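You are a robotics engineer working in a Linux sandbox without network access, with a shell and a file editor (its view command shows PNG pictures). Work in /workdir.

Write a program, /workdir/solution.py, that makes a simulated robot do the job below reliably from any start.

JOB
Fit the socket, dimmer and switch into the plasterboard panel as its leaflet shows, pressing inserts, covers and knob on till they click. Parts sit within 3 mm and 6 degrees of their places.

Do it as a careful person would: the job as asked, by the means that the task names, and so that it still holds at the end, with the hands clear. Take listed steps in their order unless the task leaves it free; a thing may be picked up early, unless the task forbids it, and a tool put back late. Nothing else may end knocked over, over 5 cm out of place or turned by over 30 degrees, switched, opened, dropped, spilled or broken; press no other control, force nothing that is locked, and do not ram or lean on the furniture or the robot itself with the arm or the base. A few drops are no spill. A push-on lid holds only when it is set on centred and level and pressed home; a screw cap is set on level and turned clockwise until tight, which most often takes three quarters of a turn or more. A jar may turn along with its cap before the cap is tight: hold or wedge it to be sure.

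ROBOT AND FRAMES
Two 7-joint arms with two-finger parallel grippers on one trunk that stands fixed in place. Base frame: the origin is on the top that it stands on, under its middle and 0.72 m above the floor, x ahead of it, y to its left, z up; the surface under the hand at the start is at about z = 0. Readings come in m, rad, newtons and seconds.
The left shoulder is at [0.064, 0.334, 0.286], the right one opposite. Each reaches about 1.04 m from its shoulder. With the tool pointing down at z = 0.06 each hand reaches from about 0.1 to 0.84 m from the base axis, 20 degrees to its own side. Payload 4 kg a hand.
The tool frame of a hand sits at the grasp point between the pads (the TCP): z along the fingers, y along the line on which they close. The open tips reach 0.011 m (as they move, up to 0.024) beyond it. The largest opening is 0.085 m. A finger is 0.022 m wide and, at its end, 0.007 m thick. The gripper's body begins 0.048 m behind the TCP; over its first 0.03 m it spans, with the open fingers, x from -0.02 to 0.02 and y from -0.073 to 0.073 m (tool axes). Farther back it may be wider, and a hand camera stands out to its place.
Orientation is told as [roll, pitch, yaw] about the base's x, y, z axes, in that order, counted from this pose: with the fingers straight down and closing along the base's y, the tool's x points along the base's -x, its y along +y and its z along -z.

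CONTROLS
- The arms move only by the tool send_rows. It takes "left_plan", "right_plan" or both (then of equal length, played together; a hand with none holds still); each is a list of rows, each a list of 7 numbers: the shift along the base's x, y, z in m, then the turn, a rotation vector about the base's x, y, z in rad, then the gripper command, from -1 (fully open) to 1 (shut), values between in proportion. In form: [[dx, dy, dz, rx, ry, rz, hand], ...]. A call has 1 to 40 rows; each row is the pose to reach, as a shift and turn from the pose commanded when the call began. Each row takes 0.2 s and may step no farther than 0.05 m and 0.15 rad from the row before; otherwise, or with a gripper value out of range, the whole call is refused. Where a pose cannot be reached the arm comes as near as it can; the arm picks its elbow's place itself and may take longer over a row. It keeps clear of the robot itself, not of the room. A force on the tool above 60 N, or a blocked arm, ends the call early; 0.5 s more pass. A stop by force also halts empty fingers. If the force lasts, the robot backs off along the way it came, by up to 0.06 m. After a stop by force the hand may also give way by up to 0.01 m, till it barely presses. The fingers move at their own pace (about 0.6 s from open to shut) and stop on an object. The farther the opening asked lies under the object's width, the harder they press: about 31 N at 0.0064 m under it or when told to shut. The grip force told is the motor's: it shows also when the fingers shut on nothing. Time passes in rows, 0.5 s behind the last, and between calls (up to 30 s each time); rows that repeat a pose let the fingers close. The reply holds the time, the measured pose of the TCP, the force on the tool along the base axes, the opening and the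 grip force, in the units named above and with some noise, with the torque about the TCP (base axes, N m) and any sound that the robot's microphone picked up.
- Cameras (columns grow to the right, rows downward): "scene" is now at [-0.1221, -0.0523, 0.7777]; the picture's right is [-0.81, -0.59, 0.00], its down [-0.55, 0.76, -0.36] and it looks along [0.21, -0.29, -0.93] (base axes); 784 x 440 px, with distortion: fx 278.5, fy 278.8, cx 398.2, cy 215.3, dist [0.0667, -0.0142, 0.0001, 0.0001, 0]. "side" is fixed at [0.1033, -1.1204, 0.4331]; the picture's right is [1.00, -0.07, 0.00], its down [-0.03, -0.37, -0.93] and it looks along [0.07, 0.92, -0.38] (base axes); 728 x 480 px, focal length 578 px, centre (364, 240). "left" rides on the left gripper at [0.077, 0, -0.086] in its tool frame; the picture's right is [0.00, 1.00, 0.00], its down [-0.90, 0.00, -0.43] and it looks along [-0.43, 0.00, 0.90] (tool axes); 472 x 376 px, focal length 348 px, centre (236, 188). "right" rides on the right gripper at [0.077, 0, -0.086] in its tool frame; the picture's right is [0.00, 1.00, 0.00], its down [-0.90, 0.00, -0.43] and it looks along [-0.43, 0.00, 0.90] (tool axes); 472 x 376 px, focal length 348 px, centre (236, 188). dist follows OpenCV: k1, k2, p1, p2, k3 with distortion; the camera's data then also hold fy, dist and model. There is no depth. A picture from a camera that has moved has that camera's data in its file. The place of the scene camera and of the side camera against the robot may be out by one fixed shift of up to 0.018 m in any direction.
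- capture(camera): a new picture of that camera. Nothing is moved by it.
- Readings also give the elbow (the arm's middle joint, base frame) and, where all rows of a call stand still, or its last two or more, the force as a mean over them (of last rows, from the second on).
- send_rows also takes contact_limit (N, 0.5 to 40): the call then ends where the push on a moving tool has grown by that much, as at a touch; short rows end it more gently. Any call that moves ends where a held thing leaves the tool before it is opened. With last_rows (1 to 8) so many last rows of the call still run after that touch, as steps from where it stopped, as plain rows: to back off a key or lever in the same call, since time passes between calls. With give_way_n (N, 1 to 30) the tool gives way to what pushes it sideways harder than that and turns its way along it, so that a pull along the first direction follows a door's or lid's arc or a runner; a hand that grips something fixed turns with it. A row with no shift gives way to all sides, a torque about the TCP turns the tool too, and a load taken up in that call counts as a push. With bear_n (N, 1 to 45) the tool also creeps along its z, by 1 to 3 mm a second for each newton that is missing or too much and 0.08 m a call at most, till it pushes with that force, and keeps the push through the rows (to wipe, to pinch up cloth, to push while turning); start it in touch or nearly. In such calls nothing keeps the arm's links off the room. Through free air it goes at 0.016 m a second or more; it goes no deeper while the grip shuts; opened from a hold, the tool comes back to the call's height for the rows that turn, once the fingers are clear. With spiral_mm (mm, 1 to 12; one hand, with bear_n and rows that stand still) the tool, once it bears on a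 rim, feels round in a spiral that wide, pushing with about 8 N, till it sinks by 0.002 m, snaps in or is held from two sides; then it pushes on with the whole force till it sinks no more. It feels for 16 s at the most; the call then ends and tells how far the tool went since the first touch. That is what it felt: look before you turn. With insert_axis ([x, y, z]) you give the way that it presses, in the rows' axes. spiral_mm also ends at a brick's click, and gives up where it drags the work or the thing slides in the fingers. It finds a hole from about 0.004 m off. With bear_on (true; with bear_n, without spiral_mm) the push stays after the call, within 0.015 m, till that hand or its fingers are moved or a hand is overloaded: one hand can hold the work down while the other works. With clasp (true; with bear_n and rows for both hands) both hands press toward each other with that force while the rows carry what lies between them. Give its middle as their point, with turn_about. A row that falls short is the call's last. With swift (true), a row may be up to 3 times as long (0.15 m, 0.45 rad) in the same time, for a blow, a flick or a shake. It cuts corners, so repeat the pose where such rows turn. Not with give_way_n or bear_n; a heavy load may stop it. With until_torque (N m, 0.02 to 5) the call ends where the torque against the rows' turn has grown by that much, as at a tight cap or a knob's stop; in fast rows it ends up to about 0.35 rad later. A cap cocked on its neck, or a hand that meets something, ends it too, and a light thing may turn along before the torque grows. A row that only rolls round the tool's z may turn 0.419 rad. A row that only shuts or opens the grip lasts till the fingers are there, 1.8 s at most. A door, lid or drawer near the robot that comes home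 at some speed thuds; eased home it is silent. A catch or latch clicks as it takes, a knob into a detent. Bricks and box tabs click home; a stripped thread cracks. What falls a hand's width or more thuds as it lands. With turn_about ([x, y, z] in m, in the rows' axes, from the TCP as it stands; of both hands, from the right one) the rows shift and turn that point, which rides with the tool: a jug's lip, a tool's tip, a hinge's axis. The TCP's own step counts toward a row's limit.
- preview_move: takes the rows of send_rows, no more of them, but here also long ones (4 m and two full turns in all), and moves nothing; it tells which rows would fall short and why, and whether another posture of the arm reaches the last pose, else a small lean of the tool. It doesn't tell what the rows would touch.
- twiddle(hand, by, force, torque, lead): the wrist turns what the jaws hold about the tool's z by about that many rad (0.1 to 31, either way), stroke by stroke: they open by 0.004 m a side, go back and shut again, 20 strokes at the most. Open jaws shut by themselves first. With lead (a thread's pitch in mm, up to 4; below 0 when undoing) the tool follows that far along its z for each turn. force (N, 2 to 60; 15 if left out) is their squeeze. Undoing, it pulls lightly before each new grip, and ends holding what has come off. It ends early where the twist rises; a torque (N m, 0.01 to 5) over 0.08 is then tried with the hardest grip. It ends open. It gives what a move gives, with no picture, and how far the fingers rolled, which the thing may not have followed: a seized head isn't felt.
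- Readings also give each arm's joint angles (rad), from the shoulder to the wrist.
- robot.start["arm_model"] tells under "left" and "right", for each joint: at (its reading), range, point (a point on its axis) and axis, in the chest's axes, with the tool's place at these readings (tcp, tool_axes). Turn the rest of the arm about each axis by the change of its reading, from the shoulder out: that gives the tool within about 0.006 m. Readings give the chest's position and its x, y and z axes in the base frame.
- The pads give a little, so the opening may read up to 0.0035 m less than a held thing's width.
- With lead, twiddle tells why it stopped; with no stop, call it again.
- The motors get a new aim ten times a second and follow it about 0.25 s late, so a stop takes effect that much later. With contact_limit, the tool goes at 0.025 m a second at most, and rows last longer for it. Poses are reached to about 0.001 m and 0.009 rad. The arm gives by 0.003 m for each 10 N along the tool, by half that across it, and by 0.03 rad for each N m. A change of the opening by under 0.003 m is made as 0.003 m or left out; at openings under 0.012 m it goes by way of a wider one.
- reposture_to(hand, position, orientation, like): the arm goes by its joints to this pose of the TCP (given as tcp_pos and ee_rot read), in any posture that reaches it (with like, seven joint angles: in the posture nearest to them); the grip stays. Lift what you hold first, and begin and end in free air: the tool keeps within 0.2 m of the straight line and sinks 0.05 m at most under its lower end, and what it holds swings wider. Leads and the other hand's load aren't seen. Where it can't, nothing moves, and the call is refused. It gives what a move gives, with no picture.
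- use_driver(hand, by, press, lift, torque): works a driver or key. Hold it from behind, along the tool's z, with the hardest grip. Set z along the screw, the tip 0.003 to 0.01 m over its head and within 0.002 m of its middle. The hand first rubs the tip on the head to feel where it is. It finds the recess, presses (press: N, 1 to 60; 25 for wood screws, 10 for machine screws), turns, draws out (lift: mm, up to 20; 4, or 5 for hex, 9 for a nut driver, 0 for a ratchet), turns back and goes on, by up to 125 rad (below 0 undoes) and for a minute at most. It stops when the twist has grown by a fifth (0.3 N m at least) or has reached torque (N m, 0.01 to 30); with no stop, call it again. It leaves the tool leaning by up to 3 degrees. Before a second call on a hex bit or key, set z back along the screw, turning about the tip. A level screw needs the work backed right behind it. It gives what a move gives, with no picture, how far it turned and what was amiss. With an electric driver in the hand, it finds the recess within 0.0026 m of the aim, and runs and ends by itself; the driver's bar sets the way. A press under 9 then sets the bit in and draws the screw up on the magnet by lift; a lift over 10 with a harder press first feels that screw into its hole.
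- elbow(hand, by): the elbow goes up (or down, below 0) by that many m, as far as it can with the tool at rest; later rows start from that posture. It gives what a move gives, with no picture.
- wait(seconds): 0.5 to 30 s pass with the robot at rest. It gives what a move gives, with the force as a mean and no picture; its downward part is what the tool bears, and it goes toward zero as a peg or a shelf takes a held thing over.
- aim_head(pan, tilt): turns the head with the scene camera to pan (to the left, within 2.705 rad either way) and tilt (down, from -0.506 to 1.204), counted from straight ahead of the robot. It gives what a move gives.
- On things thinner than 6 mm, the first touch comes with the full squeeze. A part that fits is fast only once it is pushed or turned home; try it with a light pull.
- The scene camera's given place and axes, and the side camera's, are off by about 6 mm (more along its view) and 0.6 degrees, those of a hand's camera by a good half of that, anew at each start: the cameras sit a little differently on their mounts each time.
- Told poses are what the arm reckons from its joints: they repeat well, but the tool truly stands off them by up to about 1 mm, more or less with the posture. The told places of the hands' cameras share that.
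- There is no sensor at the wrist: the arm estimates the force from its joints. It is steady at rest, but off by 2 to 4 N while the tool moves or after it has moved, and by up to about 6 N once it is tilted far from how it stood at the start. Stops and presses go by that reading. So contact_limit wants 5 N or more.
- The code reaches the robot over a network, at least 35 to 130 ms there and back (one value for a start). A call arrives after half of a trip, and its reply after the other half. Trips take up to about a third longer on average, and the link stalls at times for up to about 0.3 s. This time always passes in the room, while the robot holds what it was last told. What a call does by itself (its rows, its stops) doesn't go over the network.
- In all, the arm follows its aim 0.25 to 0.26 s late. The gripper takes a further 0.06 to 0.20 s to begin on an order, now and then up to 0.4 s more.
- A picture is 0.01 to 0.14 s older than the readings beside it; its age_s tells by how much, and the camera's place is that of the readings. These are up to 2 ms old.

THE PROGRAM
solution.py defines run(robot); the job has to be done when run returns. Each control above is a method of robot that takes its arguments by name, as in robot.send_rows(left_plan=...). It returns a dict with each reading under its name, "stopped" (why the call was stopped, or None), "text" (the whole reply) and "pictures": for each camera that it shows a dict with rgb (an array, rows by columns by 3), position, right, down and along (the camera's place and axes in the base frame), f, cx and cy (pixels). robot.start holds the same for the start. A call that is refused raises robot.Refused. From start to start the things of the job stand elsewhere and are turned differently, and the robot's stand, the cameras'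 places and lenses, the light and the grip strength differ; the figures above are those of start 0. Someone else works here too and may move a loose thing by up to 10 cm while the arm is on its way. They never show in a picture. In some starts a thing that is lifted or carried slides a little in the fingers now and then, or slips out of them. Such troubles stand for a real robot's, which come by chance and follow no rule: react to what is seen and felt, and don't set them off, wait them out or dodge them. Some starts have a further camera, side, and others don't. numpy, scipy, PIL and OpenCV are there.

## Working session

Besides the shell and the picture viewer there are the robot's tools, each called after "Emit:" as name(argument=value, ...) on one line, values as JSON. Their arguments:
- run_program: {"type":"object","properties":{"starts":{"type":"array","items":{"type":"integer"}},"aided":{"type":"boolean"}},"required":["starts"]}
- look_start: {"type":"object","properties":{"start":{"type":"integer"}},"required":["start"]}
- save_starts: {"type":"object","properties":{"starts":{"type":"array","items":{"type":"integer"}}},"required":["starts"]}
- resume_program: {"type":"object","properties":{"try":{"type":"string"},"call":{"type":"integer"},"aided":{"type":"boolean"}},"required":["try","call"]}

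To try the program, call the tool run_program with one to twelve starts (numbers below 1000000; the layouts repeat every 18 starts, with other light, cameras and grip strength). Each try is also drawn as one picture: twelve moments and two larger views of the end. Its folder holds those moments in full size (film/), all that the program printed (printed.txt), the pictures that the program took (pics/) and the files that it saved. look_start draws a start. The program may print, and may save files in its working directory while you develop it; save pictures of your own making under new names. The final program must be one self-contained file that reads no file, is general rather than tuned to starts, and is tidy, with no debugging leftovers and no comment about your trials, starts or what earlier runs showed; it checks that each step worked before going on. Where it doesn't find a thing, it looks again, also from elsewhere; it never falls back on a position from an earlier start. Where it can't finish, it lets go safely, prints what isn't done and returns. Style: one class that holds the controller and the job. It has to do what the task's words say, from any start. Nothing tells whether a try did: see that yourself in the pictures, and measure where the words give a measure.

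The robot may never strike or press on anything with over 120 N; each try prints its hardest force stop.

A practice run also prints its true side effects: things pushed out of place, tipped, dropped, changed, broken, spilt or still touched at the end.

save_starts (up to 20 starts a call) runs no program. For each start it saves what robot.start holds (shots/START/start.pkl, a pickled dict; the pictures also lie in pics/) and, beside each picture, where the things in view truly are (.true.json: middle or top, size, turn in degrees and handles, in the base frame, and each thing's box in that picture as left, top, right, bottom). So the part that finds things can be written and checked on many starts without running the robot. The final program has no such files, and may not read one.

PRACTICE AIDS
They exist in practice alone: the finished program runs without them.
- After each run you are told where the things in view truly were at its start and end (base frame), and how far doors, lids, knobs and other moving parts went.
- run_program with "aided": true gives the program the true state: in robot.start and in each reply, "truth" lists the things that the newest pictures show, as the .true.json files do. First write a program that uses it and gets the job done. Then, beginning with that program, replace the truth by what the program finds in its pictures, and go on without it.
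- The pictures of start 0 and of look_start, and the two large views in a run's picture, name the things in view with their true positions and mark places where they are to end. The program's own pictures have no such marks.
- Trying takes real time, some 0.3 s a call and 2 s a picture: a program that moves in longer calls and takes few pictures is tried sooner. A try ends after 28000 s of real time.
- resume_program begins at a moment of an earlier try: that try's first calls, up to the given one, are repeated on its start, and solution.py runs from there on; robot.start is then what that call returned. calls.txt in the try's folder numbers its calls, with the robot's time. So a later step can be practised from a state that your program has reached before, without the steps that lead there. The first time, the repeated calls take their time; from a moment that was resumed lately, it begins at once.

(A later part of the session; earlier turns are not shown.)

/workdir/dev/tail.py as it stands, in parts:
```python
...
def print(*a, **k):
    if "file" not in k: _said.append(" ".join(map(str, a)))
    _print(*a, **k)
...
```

View /workdir/runs/077_start312/film.png

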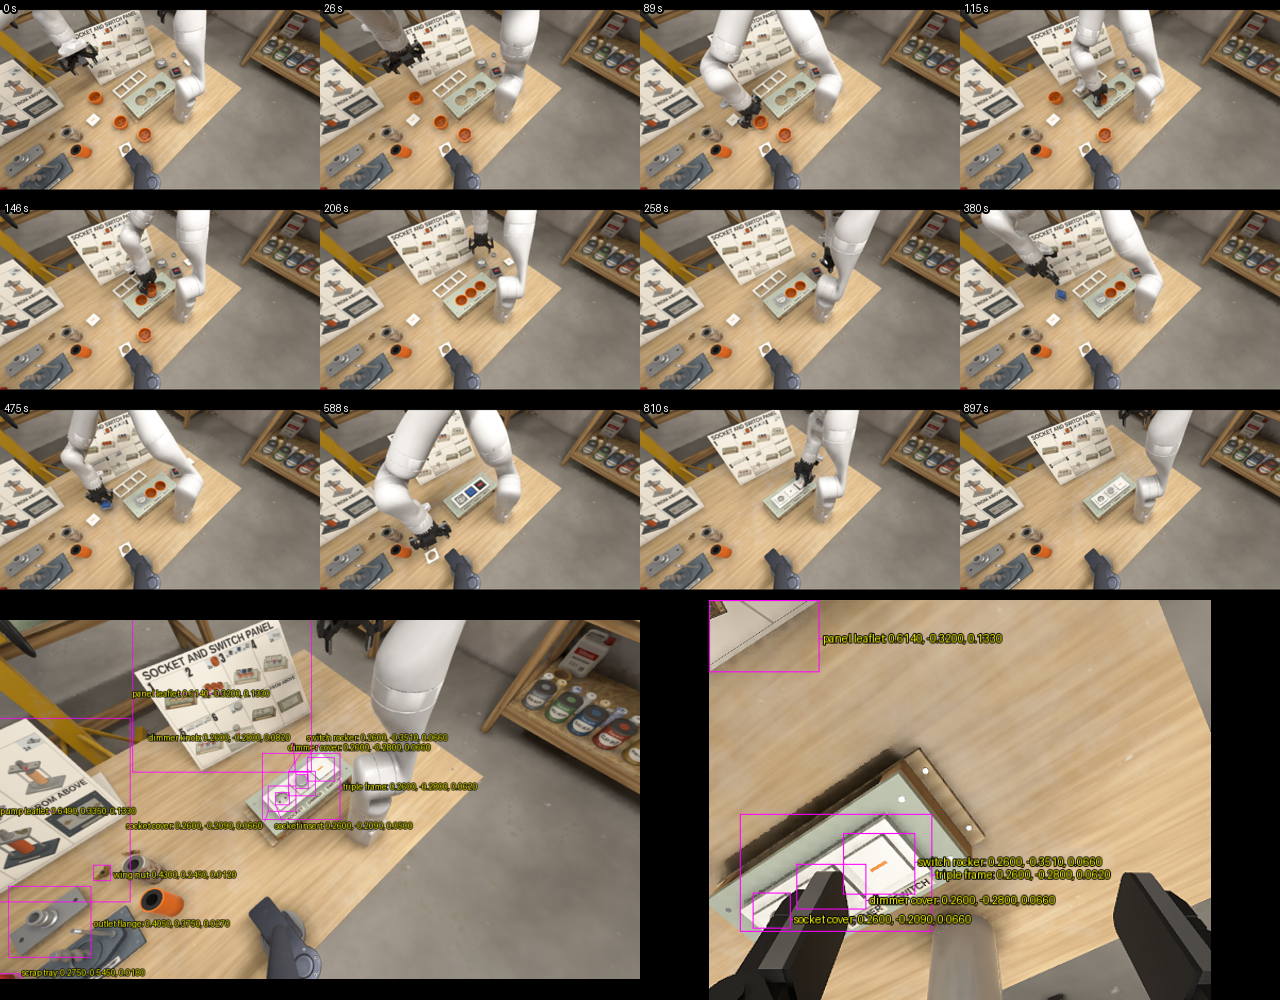

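View /workdir/runs/077_start313/film.png

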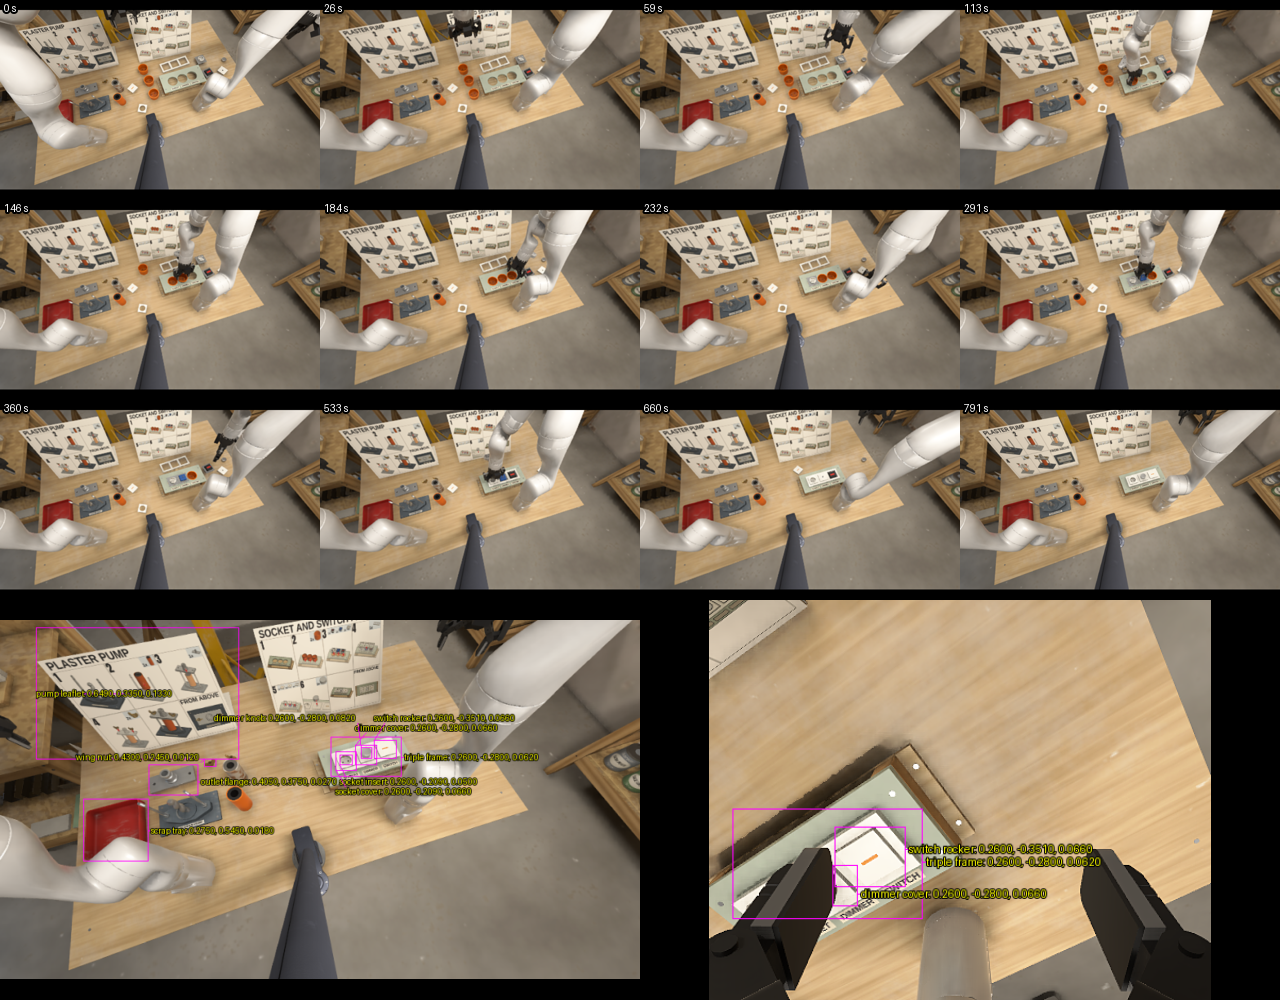

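View /workdir/runs/077_start316/film.png

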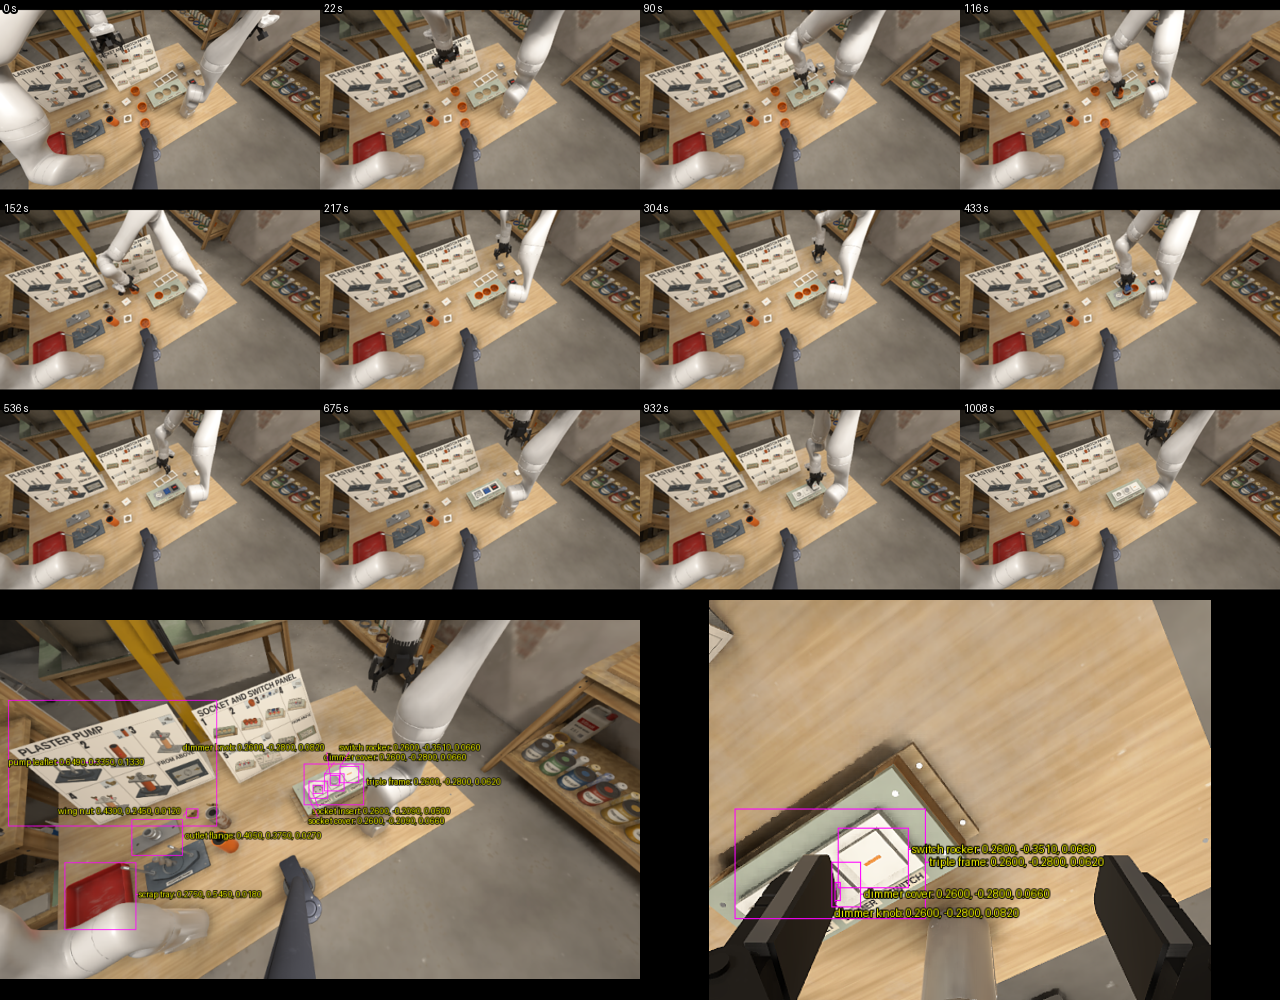

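View /workdir/runs/077_start322/film.png

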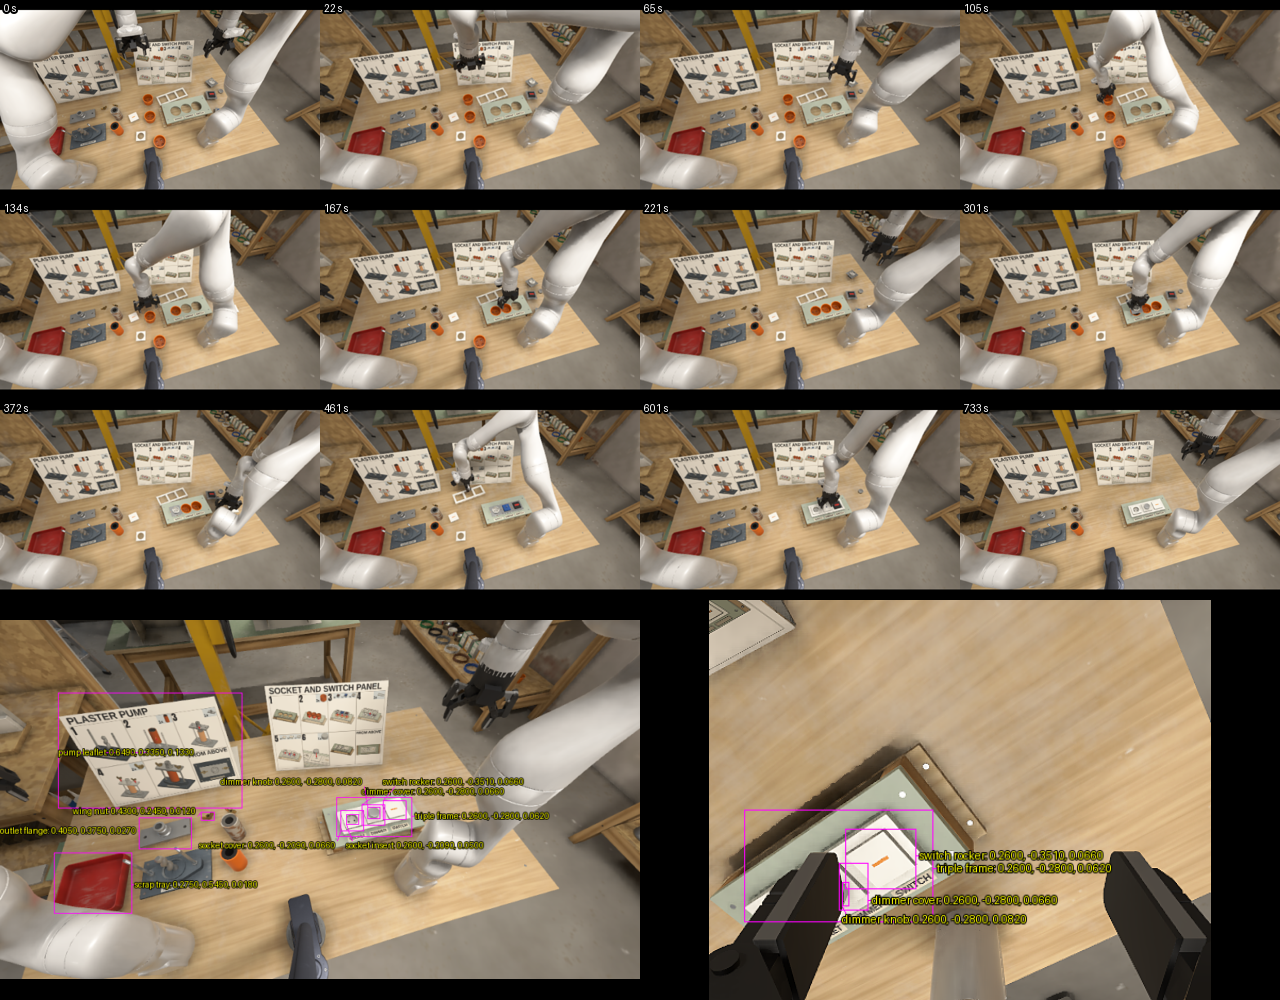

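```bash
cd /workdir && ls runs/077_start312/pics | sed -n '1,6p;$p'; ls runs/077_start312/pics | grep -c true; grep -n "not home" solution.py; awk '$2>255 && $2<375' runs/077_start322/calls.txt | awk '{printf "%s:%s:%s  ", $1,$2,$4} END{print ""}'; ls runs/077_start322/pics | grep png | tr '\n' ' '
```

```text
000_left.json
000_left.png
000_right.json
000_right.png
000_scene.json
000_scene.png
549_right.png
0
1681:        if not home or part.form.clicks and not self.clicked():
1683:            raise RuntimeError("it is not home")
146:269.8:preview_move  147:272.8:send_rows  148:272.9:capture  149:273.8:preview_move  150:277.0:send_rows  151:278.0:send_rows  152:279.0:send_rows  153:280.0:send_rows  154:280.1:capture  155:282.0:send_rows  156:283.1:send_rows  157:284.1:send_rows  158:285.1:send_rows  159:285.3:capture  160:286.8:send_rows  161:288.4:send_rows  162:293.5:send_rows  163:293.7:capture  164:296.2:send_rows  165:296.3:capture  166:298.9:send_rows  167:299.0:capture  168:300.7:send_rows  169:301.7:send_rows  170:302.7:send_rows  171:303.8:send_rows  172:308.0:send_rows  173:308.1:capture  174:309.1:send_rows  175:309.3:capture  176:311.5:send_rows  177:312.7:send_rows  178:314.6:send_rows  179:316.0:send_rows  180:316.1:capture  181:317.4:send_rows  182:319.0:send_rows  183:322.6:send_rows  184:322.9:preview_move  185:326.7:send_rows  186:326.9:capture  187:327.6:preview_move  188:331.1:send_rows  189:332.1:send_rows  190:333.1:send_rows  191:334.1:send_rows  192:334.2:capture  193:336.1:send_rows  194:337.1:send_rows  195:338.1:send_rows  196:339.1:send_rows  197:339.2:capture  198:341.2:send_rows  199:342.9:send_rows  200:344.3:send_rows  201:344.4:capture  202:346.1:send_rows  203:347.1:send_rows  204:348.1:send_rows  205:349.2:send_rows  206:353.3:send_rows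  207:353.4:capture  208:354.5:send_rows  209:354.6:capture  210:356.7:send_rows  211:359.1:send_rows  212:360.4:send_rows  213:362.2:send_rows  214:363.8:send_rows  215:363.9:capture  216:364.3:preview_move  217:367.8:send_rows  218:367.9:capture  219:368.5:preview_move  220:372.0:send_rows  221:373.0:send_rows  222:374.0:send_rows  
000_left.png 000_right.png 000_scene.png 000_side.png 005_scene.png 008_right.png 012_right.png 015_right.png 019_right.png 024_right.png 028_right.png 032_right.png 035_right.png 039_right.png 042_right.png 047_right.png 054_right.png 060_right.png 065_right.png 067_right.png 069_right.png 080_right.png 084_right.png 091_right.png 096_right.png 101_right.png 112_right.png 115_right.png 118_right.png 124_right.png 129_right.png 139_right.png 142_right.png 149_right.png 157_right.png 160_right.png 163_right.png 167_right.png 170_right.png 175_right.png 181_right.png 187_right.png 191_right.png 193_right.png 195_right.png 202_right.png 204_right.png 209_right.png 216_right.png 223_right.png 228_right.png 232_right.png 239_right.png 241_right.png 247_right.png 250_right.png 257_right.png 262_right.png 266_right.png 274_right.png 277_right.png 283_right.png 289_right.png 293_right.png 304_right.png 307_right.png 313_right.png 318_right.png 328_right.png 331_right.png 333_right.png 337_right.png 347_right.png 350_right.png 356_right.png 359_right.png 363_right.png 389_right.png 392_right.png 396_right.png 398_right.png 403_right.png 427_right.png 430_right.png 436_right.png 441_right.png 446_right.png 448_right.png 450_right.png 480_right.png 483_right.png 489_right.png 495_right.png 499_right.png 506_right.png 
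```

```bash
cd /workdir && n=$(grep -n "it is not home" solution.py | head -1 | cut -d: -f1); sed -n "$((n-70)),$((n+60))p" solution.py
```

```text
                return
            self.turn_round(seat, turn)

    def twist_box(self, pose, turn):
        """Presses the fingertips on the rim of a wall box in its hole, and turns it by them."""
        above = self.aim
        self.set_gap(0.055)
        self.lower(BOARD_TOP)
        self.rise(-0.002)
        self.turn_round(pose, turn)
        self.rise(0.01)
        self.straight(above, 0.01)
        self.set_gap(FULL_OPENING)

    def clicked(self):
        """Whether a snap was heard, and no pop after it."""
        return self.sounds.rfind("snap") > self.sounds.rfind("pop")

    def put_in(self, nominal):
        form = self.held.form
        self.sounds = ""
        for _ in range(3):
            seat = self.sight(nominal)
            if self.lower_in(seat):
                break
            self.rise(form.entry + 0.01 - form.mouth)
        else:
            self.lost = nominal if form is WALL_BOX else None
            raise RuntimeError("it did not go in")
        if form.spins and not self.clicked():
            self.set_square(seat)
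        if form.regrips and not self.clicked():
            self.let_go()
            self.rise(0.03)
            self.regrip(thing(form, seat))
        for force in (22, 30, 38):
            if form.clicks and not self.clicked():
                self.lower(self.aim[2, 3] - 0.03, force, 0.0015)
        self.let_go()
        self.rise(0.045)
        self.set_gap(FULL_OPENING)
        self.inspect(thing(form, nominal))

    def examine(self, part):
        """The part as a view shows it, and how far it is off its place, which is its given pose."""
        view, form = self.look(), part.form
        seat = self.drift(view, self.assembly(), part.pose, part) @ part.pose
        spread = (0.0015, 0.0015, 0.002, 0.02, 0.02, 0.03 if form.period else 1e-4)
        fit = fit_edges(view, form, seat, spread, screens=self.assembly())
        if fit is None or fit.support < (0.3 if form.clicks and self.clicked() else 0.6):
            self.lost = part.pose
            raise RuntimeError("it was not seen in its place")
        pose = turned_by_marks([view], form, fit.pose)
        return thing(form, pose, view=view), offset(seat, pose)

    def settle(self, part):
        """The part as it is seen, and whether that is in place; a wall box is turned till it is."""
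        form = part.form
        for twists in itertools.count():
            seen, (x, y, z, _, _, turn) = self.examine(part)
            home = np.hypot(x, y) < 0.003 and z < min(form.inside, 0.003) and abs(turn) < form.play
            if home or form is not WALL_BOX or twists == 3:
                return seen, home
            self.twist_box(seen.pose, -turn)

    def inspect(self, part):
        """Counts a part as fitted if it clicked, where it should, and a view shows it in place."""
        seen, home = self.settle(part)
        if not home or part.form.clicks and not self.clicked():
            self.loose.append(seen)
            raise RuntimeError("it is not home")
        self.fitted.append(part)

    def visit_box(self, seat):
        maps = self.maps()
        tools = [raised(seat @ hold.grasp, 0.014) for hold in holds(WALL_BOX.grips, LEANS[:7])]
        self.gap = FULL_OPENING
        self.travel(raised(min(tools, key=lambda tool: self.effort(tool, maps, 0.06)), 0.043))

    def check_boxes(self):
        """Once nothing lies on the panel, sees to open boxes that a falling part may have hit."""
        while self.unchecked and not any(self.on_panel(part.pose[:3, 3]) for part in self.loose):
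            box = self.unchecked.pop()
            self.visit_box(box.pose)
            self.settle(box)

    def adopt_box(self):
        """Sees to a wall box that has fallen into the next hole by itself; tells if one has."""
        seat = self.seat()
        sunk = [part for part in self.loose
                if part.form is WALL_BOX and within(part.pose, seat, 0.012, 4)]
        if sunk:
            self.visit_box(seat)
            self.forget(*sunk)
            self.inspect(thing(WALL_BOX, seat))
        return bool(sunk)

    def put_down(self, spot):
        goal = spot @ np.linalg.inv(self.held.pose)
        self.travel(raised(goal, 0.03))
        self.lower(goal[2, 3] - 0.003)
        self.let_go()
        self.straight(backed(self.aim, HOVER), 0.01)

    def relay(self, spot):
        """Puts the held part down for another grip, and notes how it lies."""
        form = self.held.form
        self.put_down(spot)
        if standing(spot):
            self.loose.append(thing(form, spot))
            return
        self.park()
        if not self.study(form, middle_of(form, spot)[:3, 3], [spot]):
            self.lost = spot

    def recover(self):
        """Frees the hand, puts down what it holds and parks it; the working hand is next."""
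        if not self.held:
            self.set_gap(self.opening() + 0.008 if self.opening() > 0.002 else self.gap)
        self.rise(max(0.16 - self.aim[2, 3], 0))
        if self.held:
            part = thing(self.held.form, self.tool() @ self.held.pose)
            maps, gap = self.maps(), self.held.hold.grip.width + 0.006
            grasp = np.linalg.inv(self.held.pose)
            spots = [self.held.origin, *self.free_spots(part)]
            self.lost = min(spots, key=lambda spot: self.effort(spot @ grasp, maps, gap))
            self.put_down(self.lost)
        self.park()
        self.use(self.worker)

    # The job
```

```bash
cd /workdir && python - <<'E'
from PIL import Image, ImageDraw
import glob,os
def sheet(files,out,cols=4,sc=0.8):
    ims=[Image.open(f).convert('RGB') for f in files]
    w,h=int(472*sc),int(376*sc)
    S=Image.new('RGB',(w*cols,h*((len(ims)+cols-1)//cols)))
    for i,(f,im) in enumerate(zip(files,ims)):
        im=im.resize((w,h)); ImageDraw.Draw(im).text((4,4),f.split('/')[1][4:]+' '+os.path.basename(f),fill=(255,0,0))
        S.paste(im,((i%cols)*w,(i//cols)*h))
    S.save(out)
fs=[f'runs/077_start322/pics/{n}_right.png' for n in (175,181,187,191,193,195,202,204,209,216,223,228,232,239,241,247)]
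sheet(fs,'/tmp/s322.png')
al=sorted(glob.glob('runs/077_start312/pics/*_right.png'))
print([os.path.basename(a)[:3] for a in al])
E
awk '$2>440 && $2<540 && $4=="capture"' runs/077_start312/calls.txt | tr '\n' ';'
```

```text
['000', '009', '013', '016', '020', '024', '027', '031', '034', '038', '041', '046', '053', '056', '061', '072', '076', '083', '088', '093', '104', '107', '114', '118', '123', '130', '139', '142', '149', '155', '159', '163', '168', '171', '177', '182', '193', '198', '201', '204', '207', '212', '214', '217', '224', '229', '241', '244', '247', '250', '256', '262', '265', '275', '281', '285', '290', '292', '294', '305', '308', '314', '316', '320', '331', '334', '340', '345', '350', '352', '354', '363', '366', '369', '377', '380', '383', '386', '390', '396', '402', '406', '410', '434', '437', '441', '444', '448', '450', '452', '468', '471', '475', '480', '484', '486', '488', '517', '521', '527', '532', '536', '549']
227 440.1 s capture;230 443.0 s capture;239 461.8 s capture;245 468.8 s capture;249 472.6 s capture;253 479.2 s capture;255 482.6 s capture;257 486.9 s capture;267 501.7 s capture;270 505.1 s capture;276 512.1 s capture;278 514.0 s capture;282 519.5 s capture;292 534.6 s capture;295 539.5 s capture;
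```

View /tmp/s322.png

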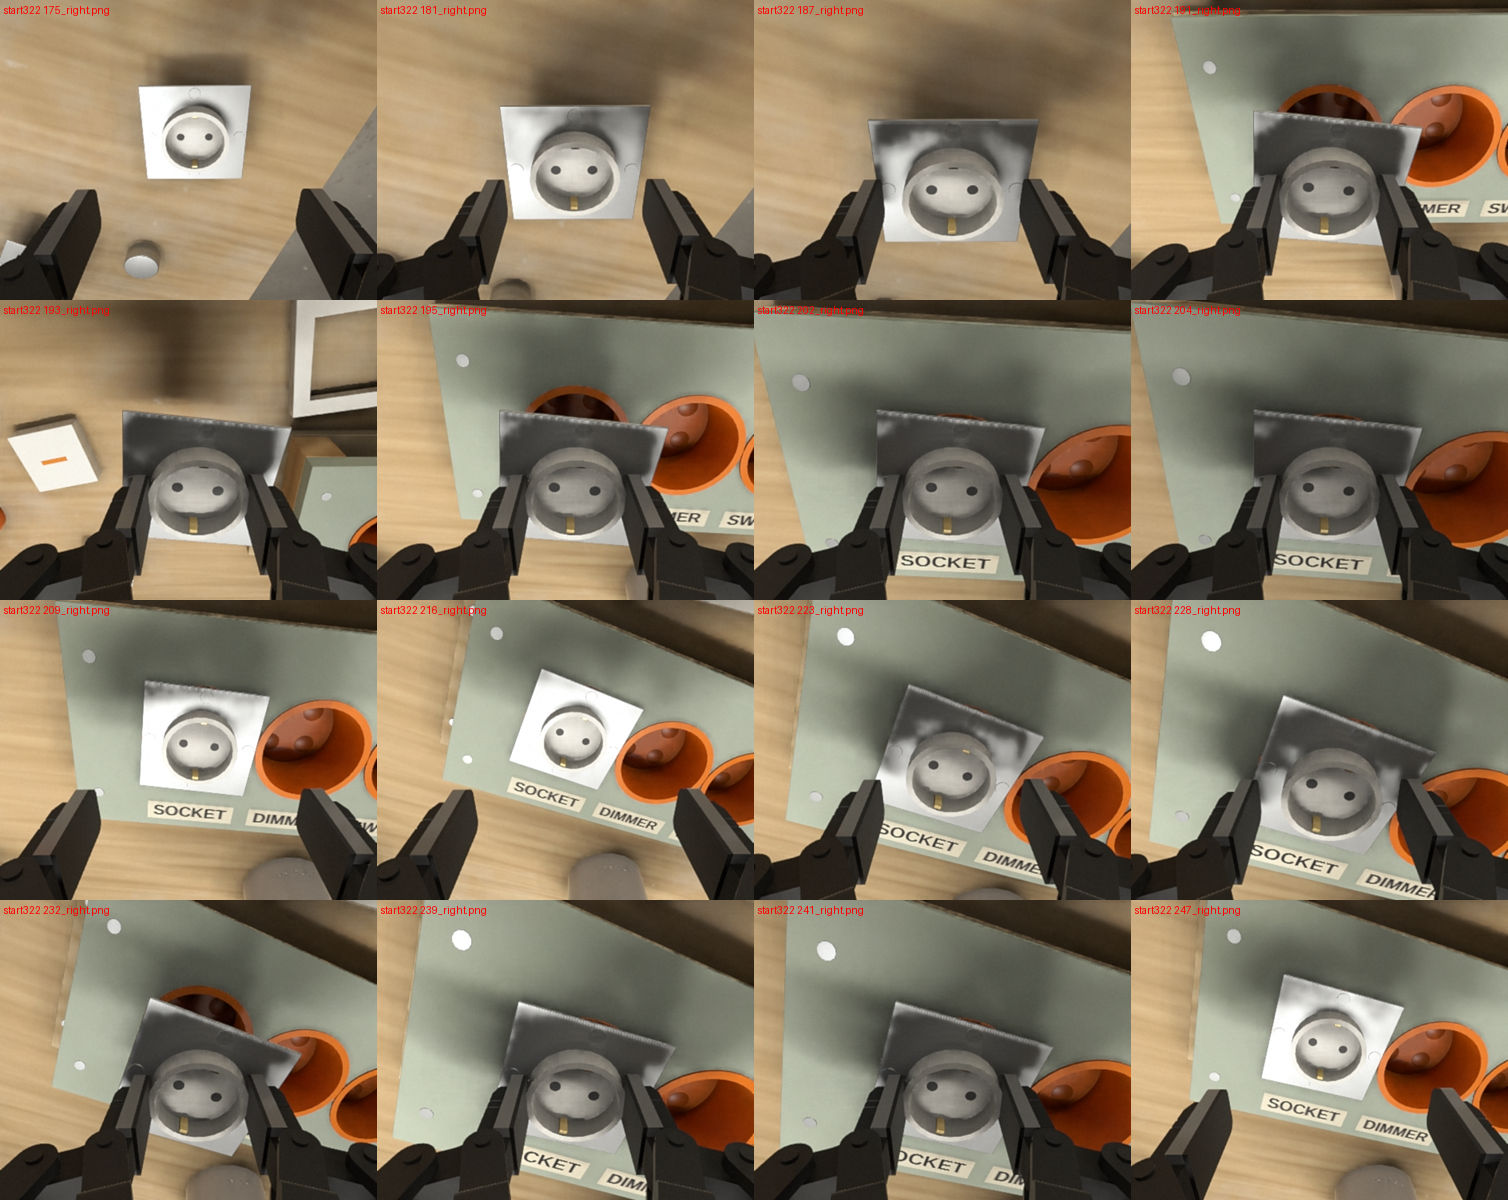

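```bash
cd /workdir && cat > /tmp/sheet.py <<'E'
from PIL import Image, ImageDraw
import glob,os,sys
def sheet(files,out,cols=4,sc=0.8):
    w,h=int(472*sc),int(376*sc)
    S=Image.new('RGB',(w*cols,h*((len(files)+cols-1)//cols)))
    for i,f in enumerate(files):
        im=Image.open(f).convert('RGB').resize((w,h)); ImageDraw.Draw(im).text((4,4),f.split('/')[1][4:]+' '+os.path.basename(f),fill=(255,0,0))
        S.paste(im,((i%cols)*w,(i//cols)*h))
    S.save(out)
def near(s,lo,hi,n):
    al=[f for f in sorted(glob.glob(f'runs/077_start{s}/pics/*_right.png')) if lo<=int(os.path.basename(f)[:3])<=hi]
    step=max(1,len(al)//n)
    return al[::step][:n]
fs=[f'runs/077_start312/pics/{n}_right.png' for n in (290,294,305,320)]+near(313,195,300,8)+near(316,112,140,4)
sheet(fs,'/tmp/sx.png')
E
python /tmp/sheet.py
```

```text
(no output)
```

View /tmp/sx.png

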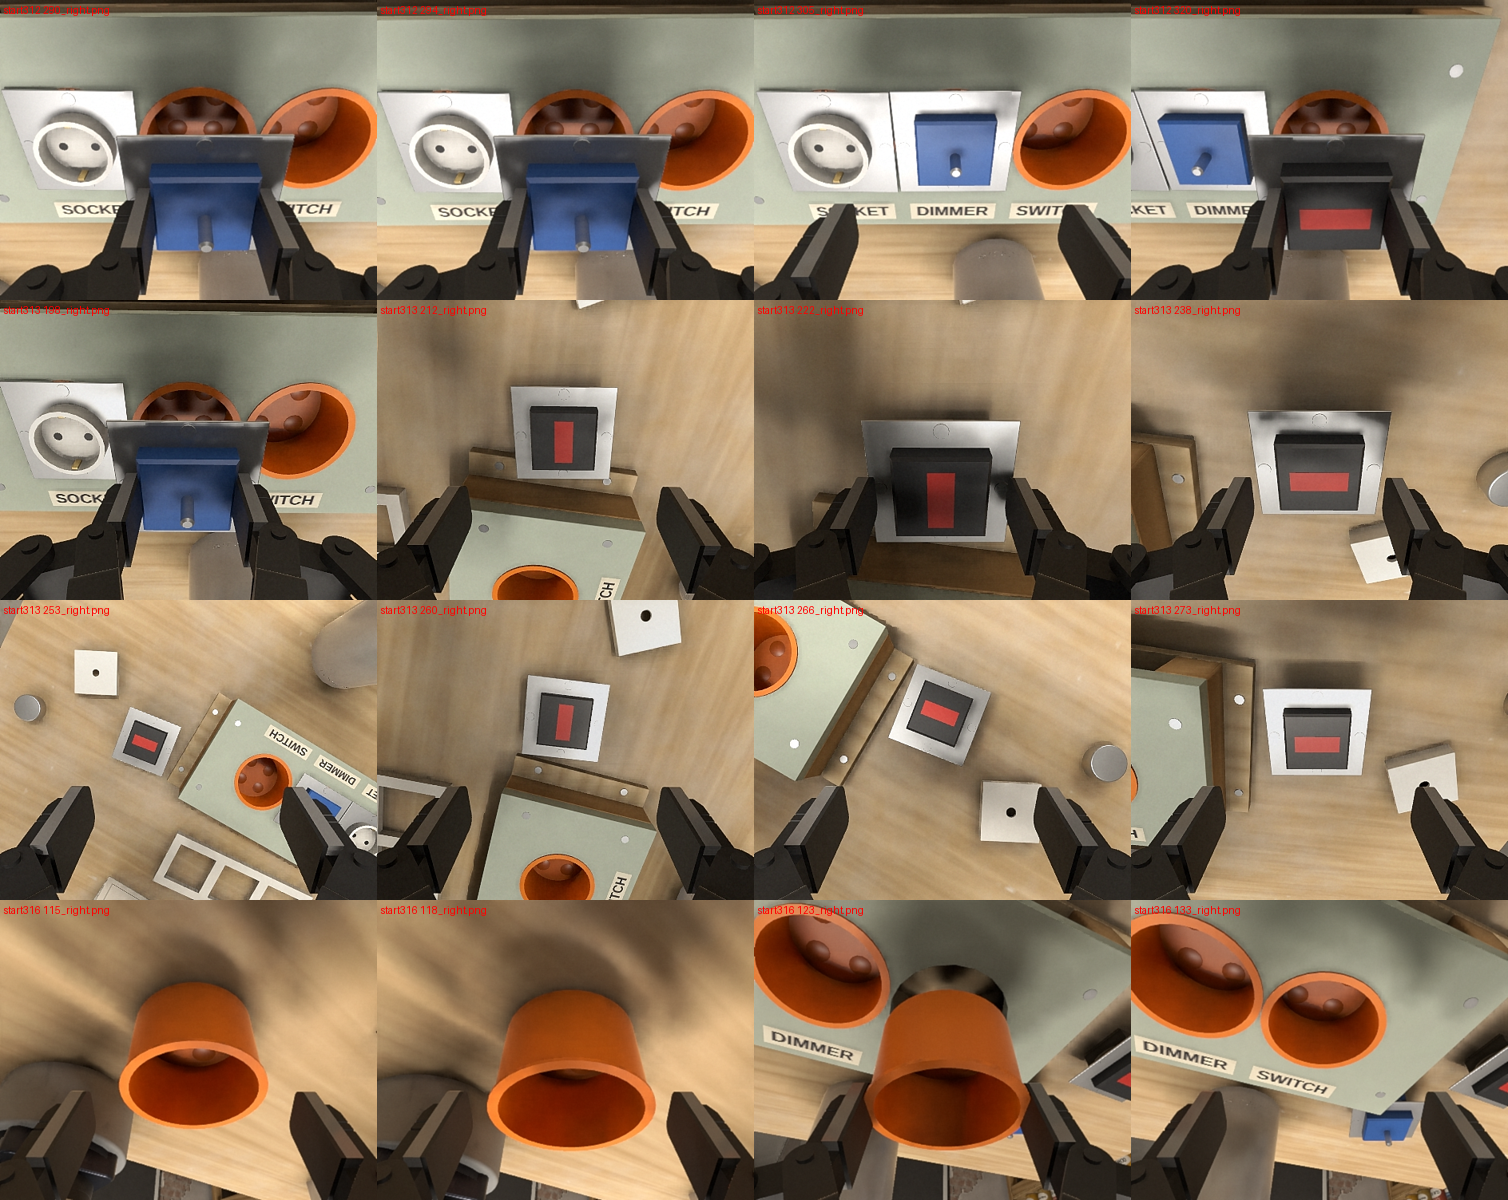

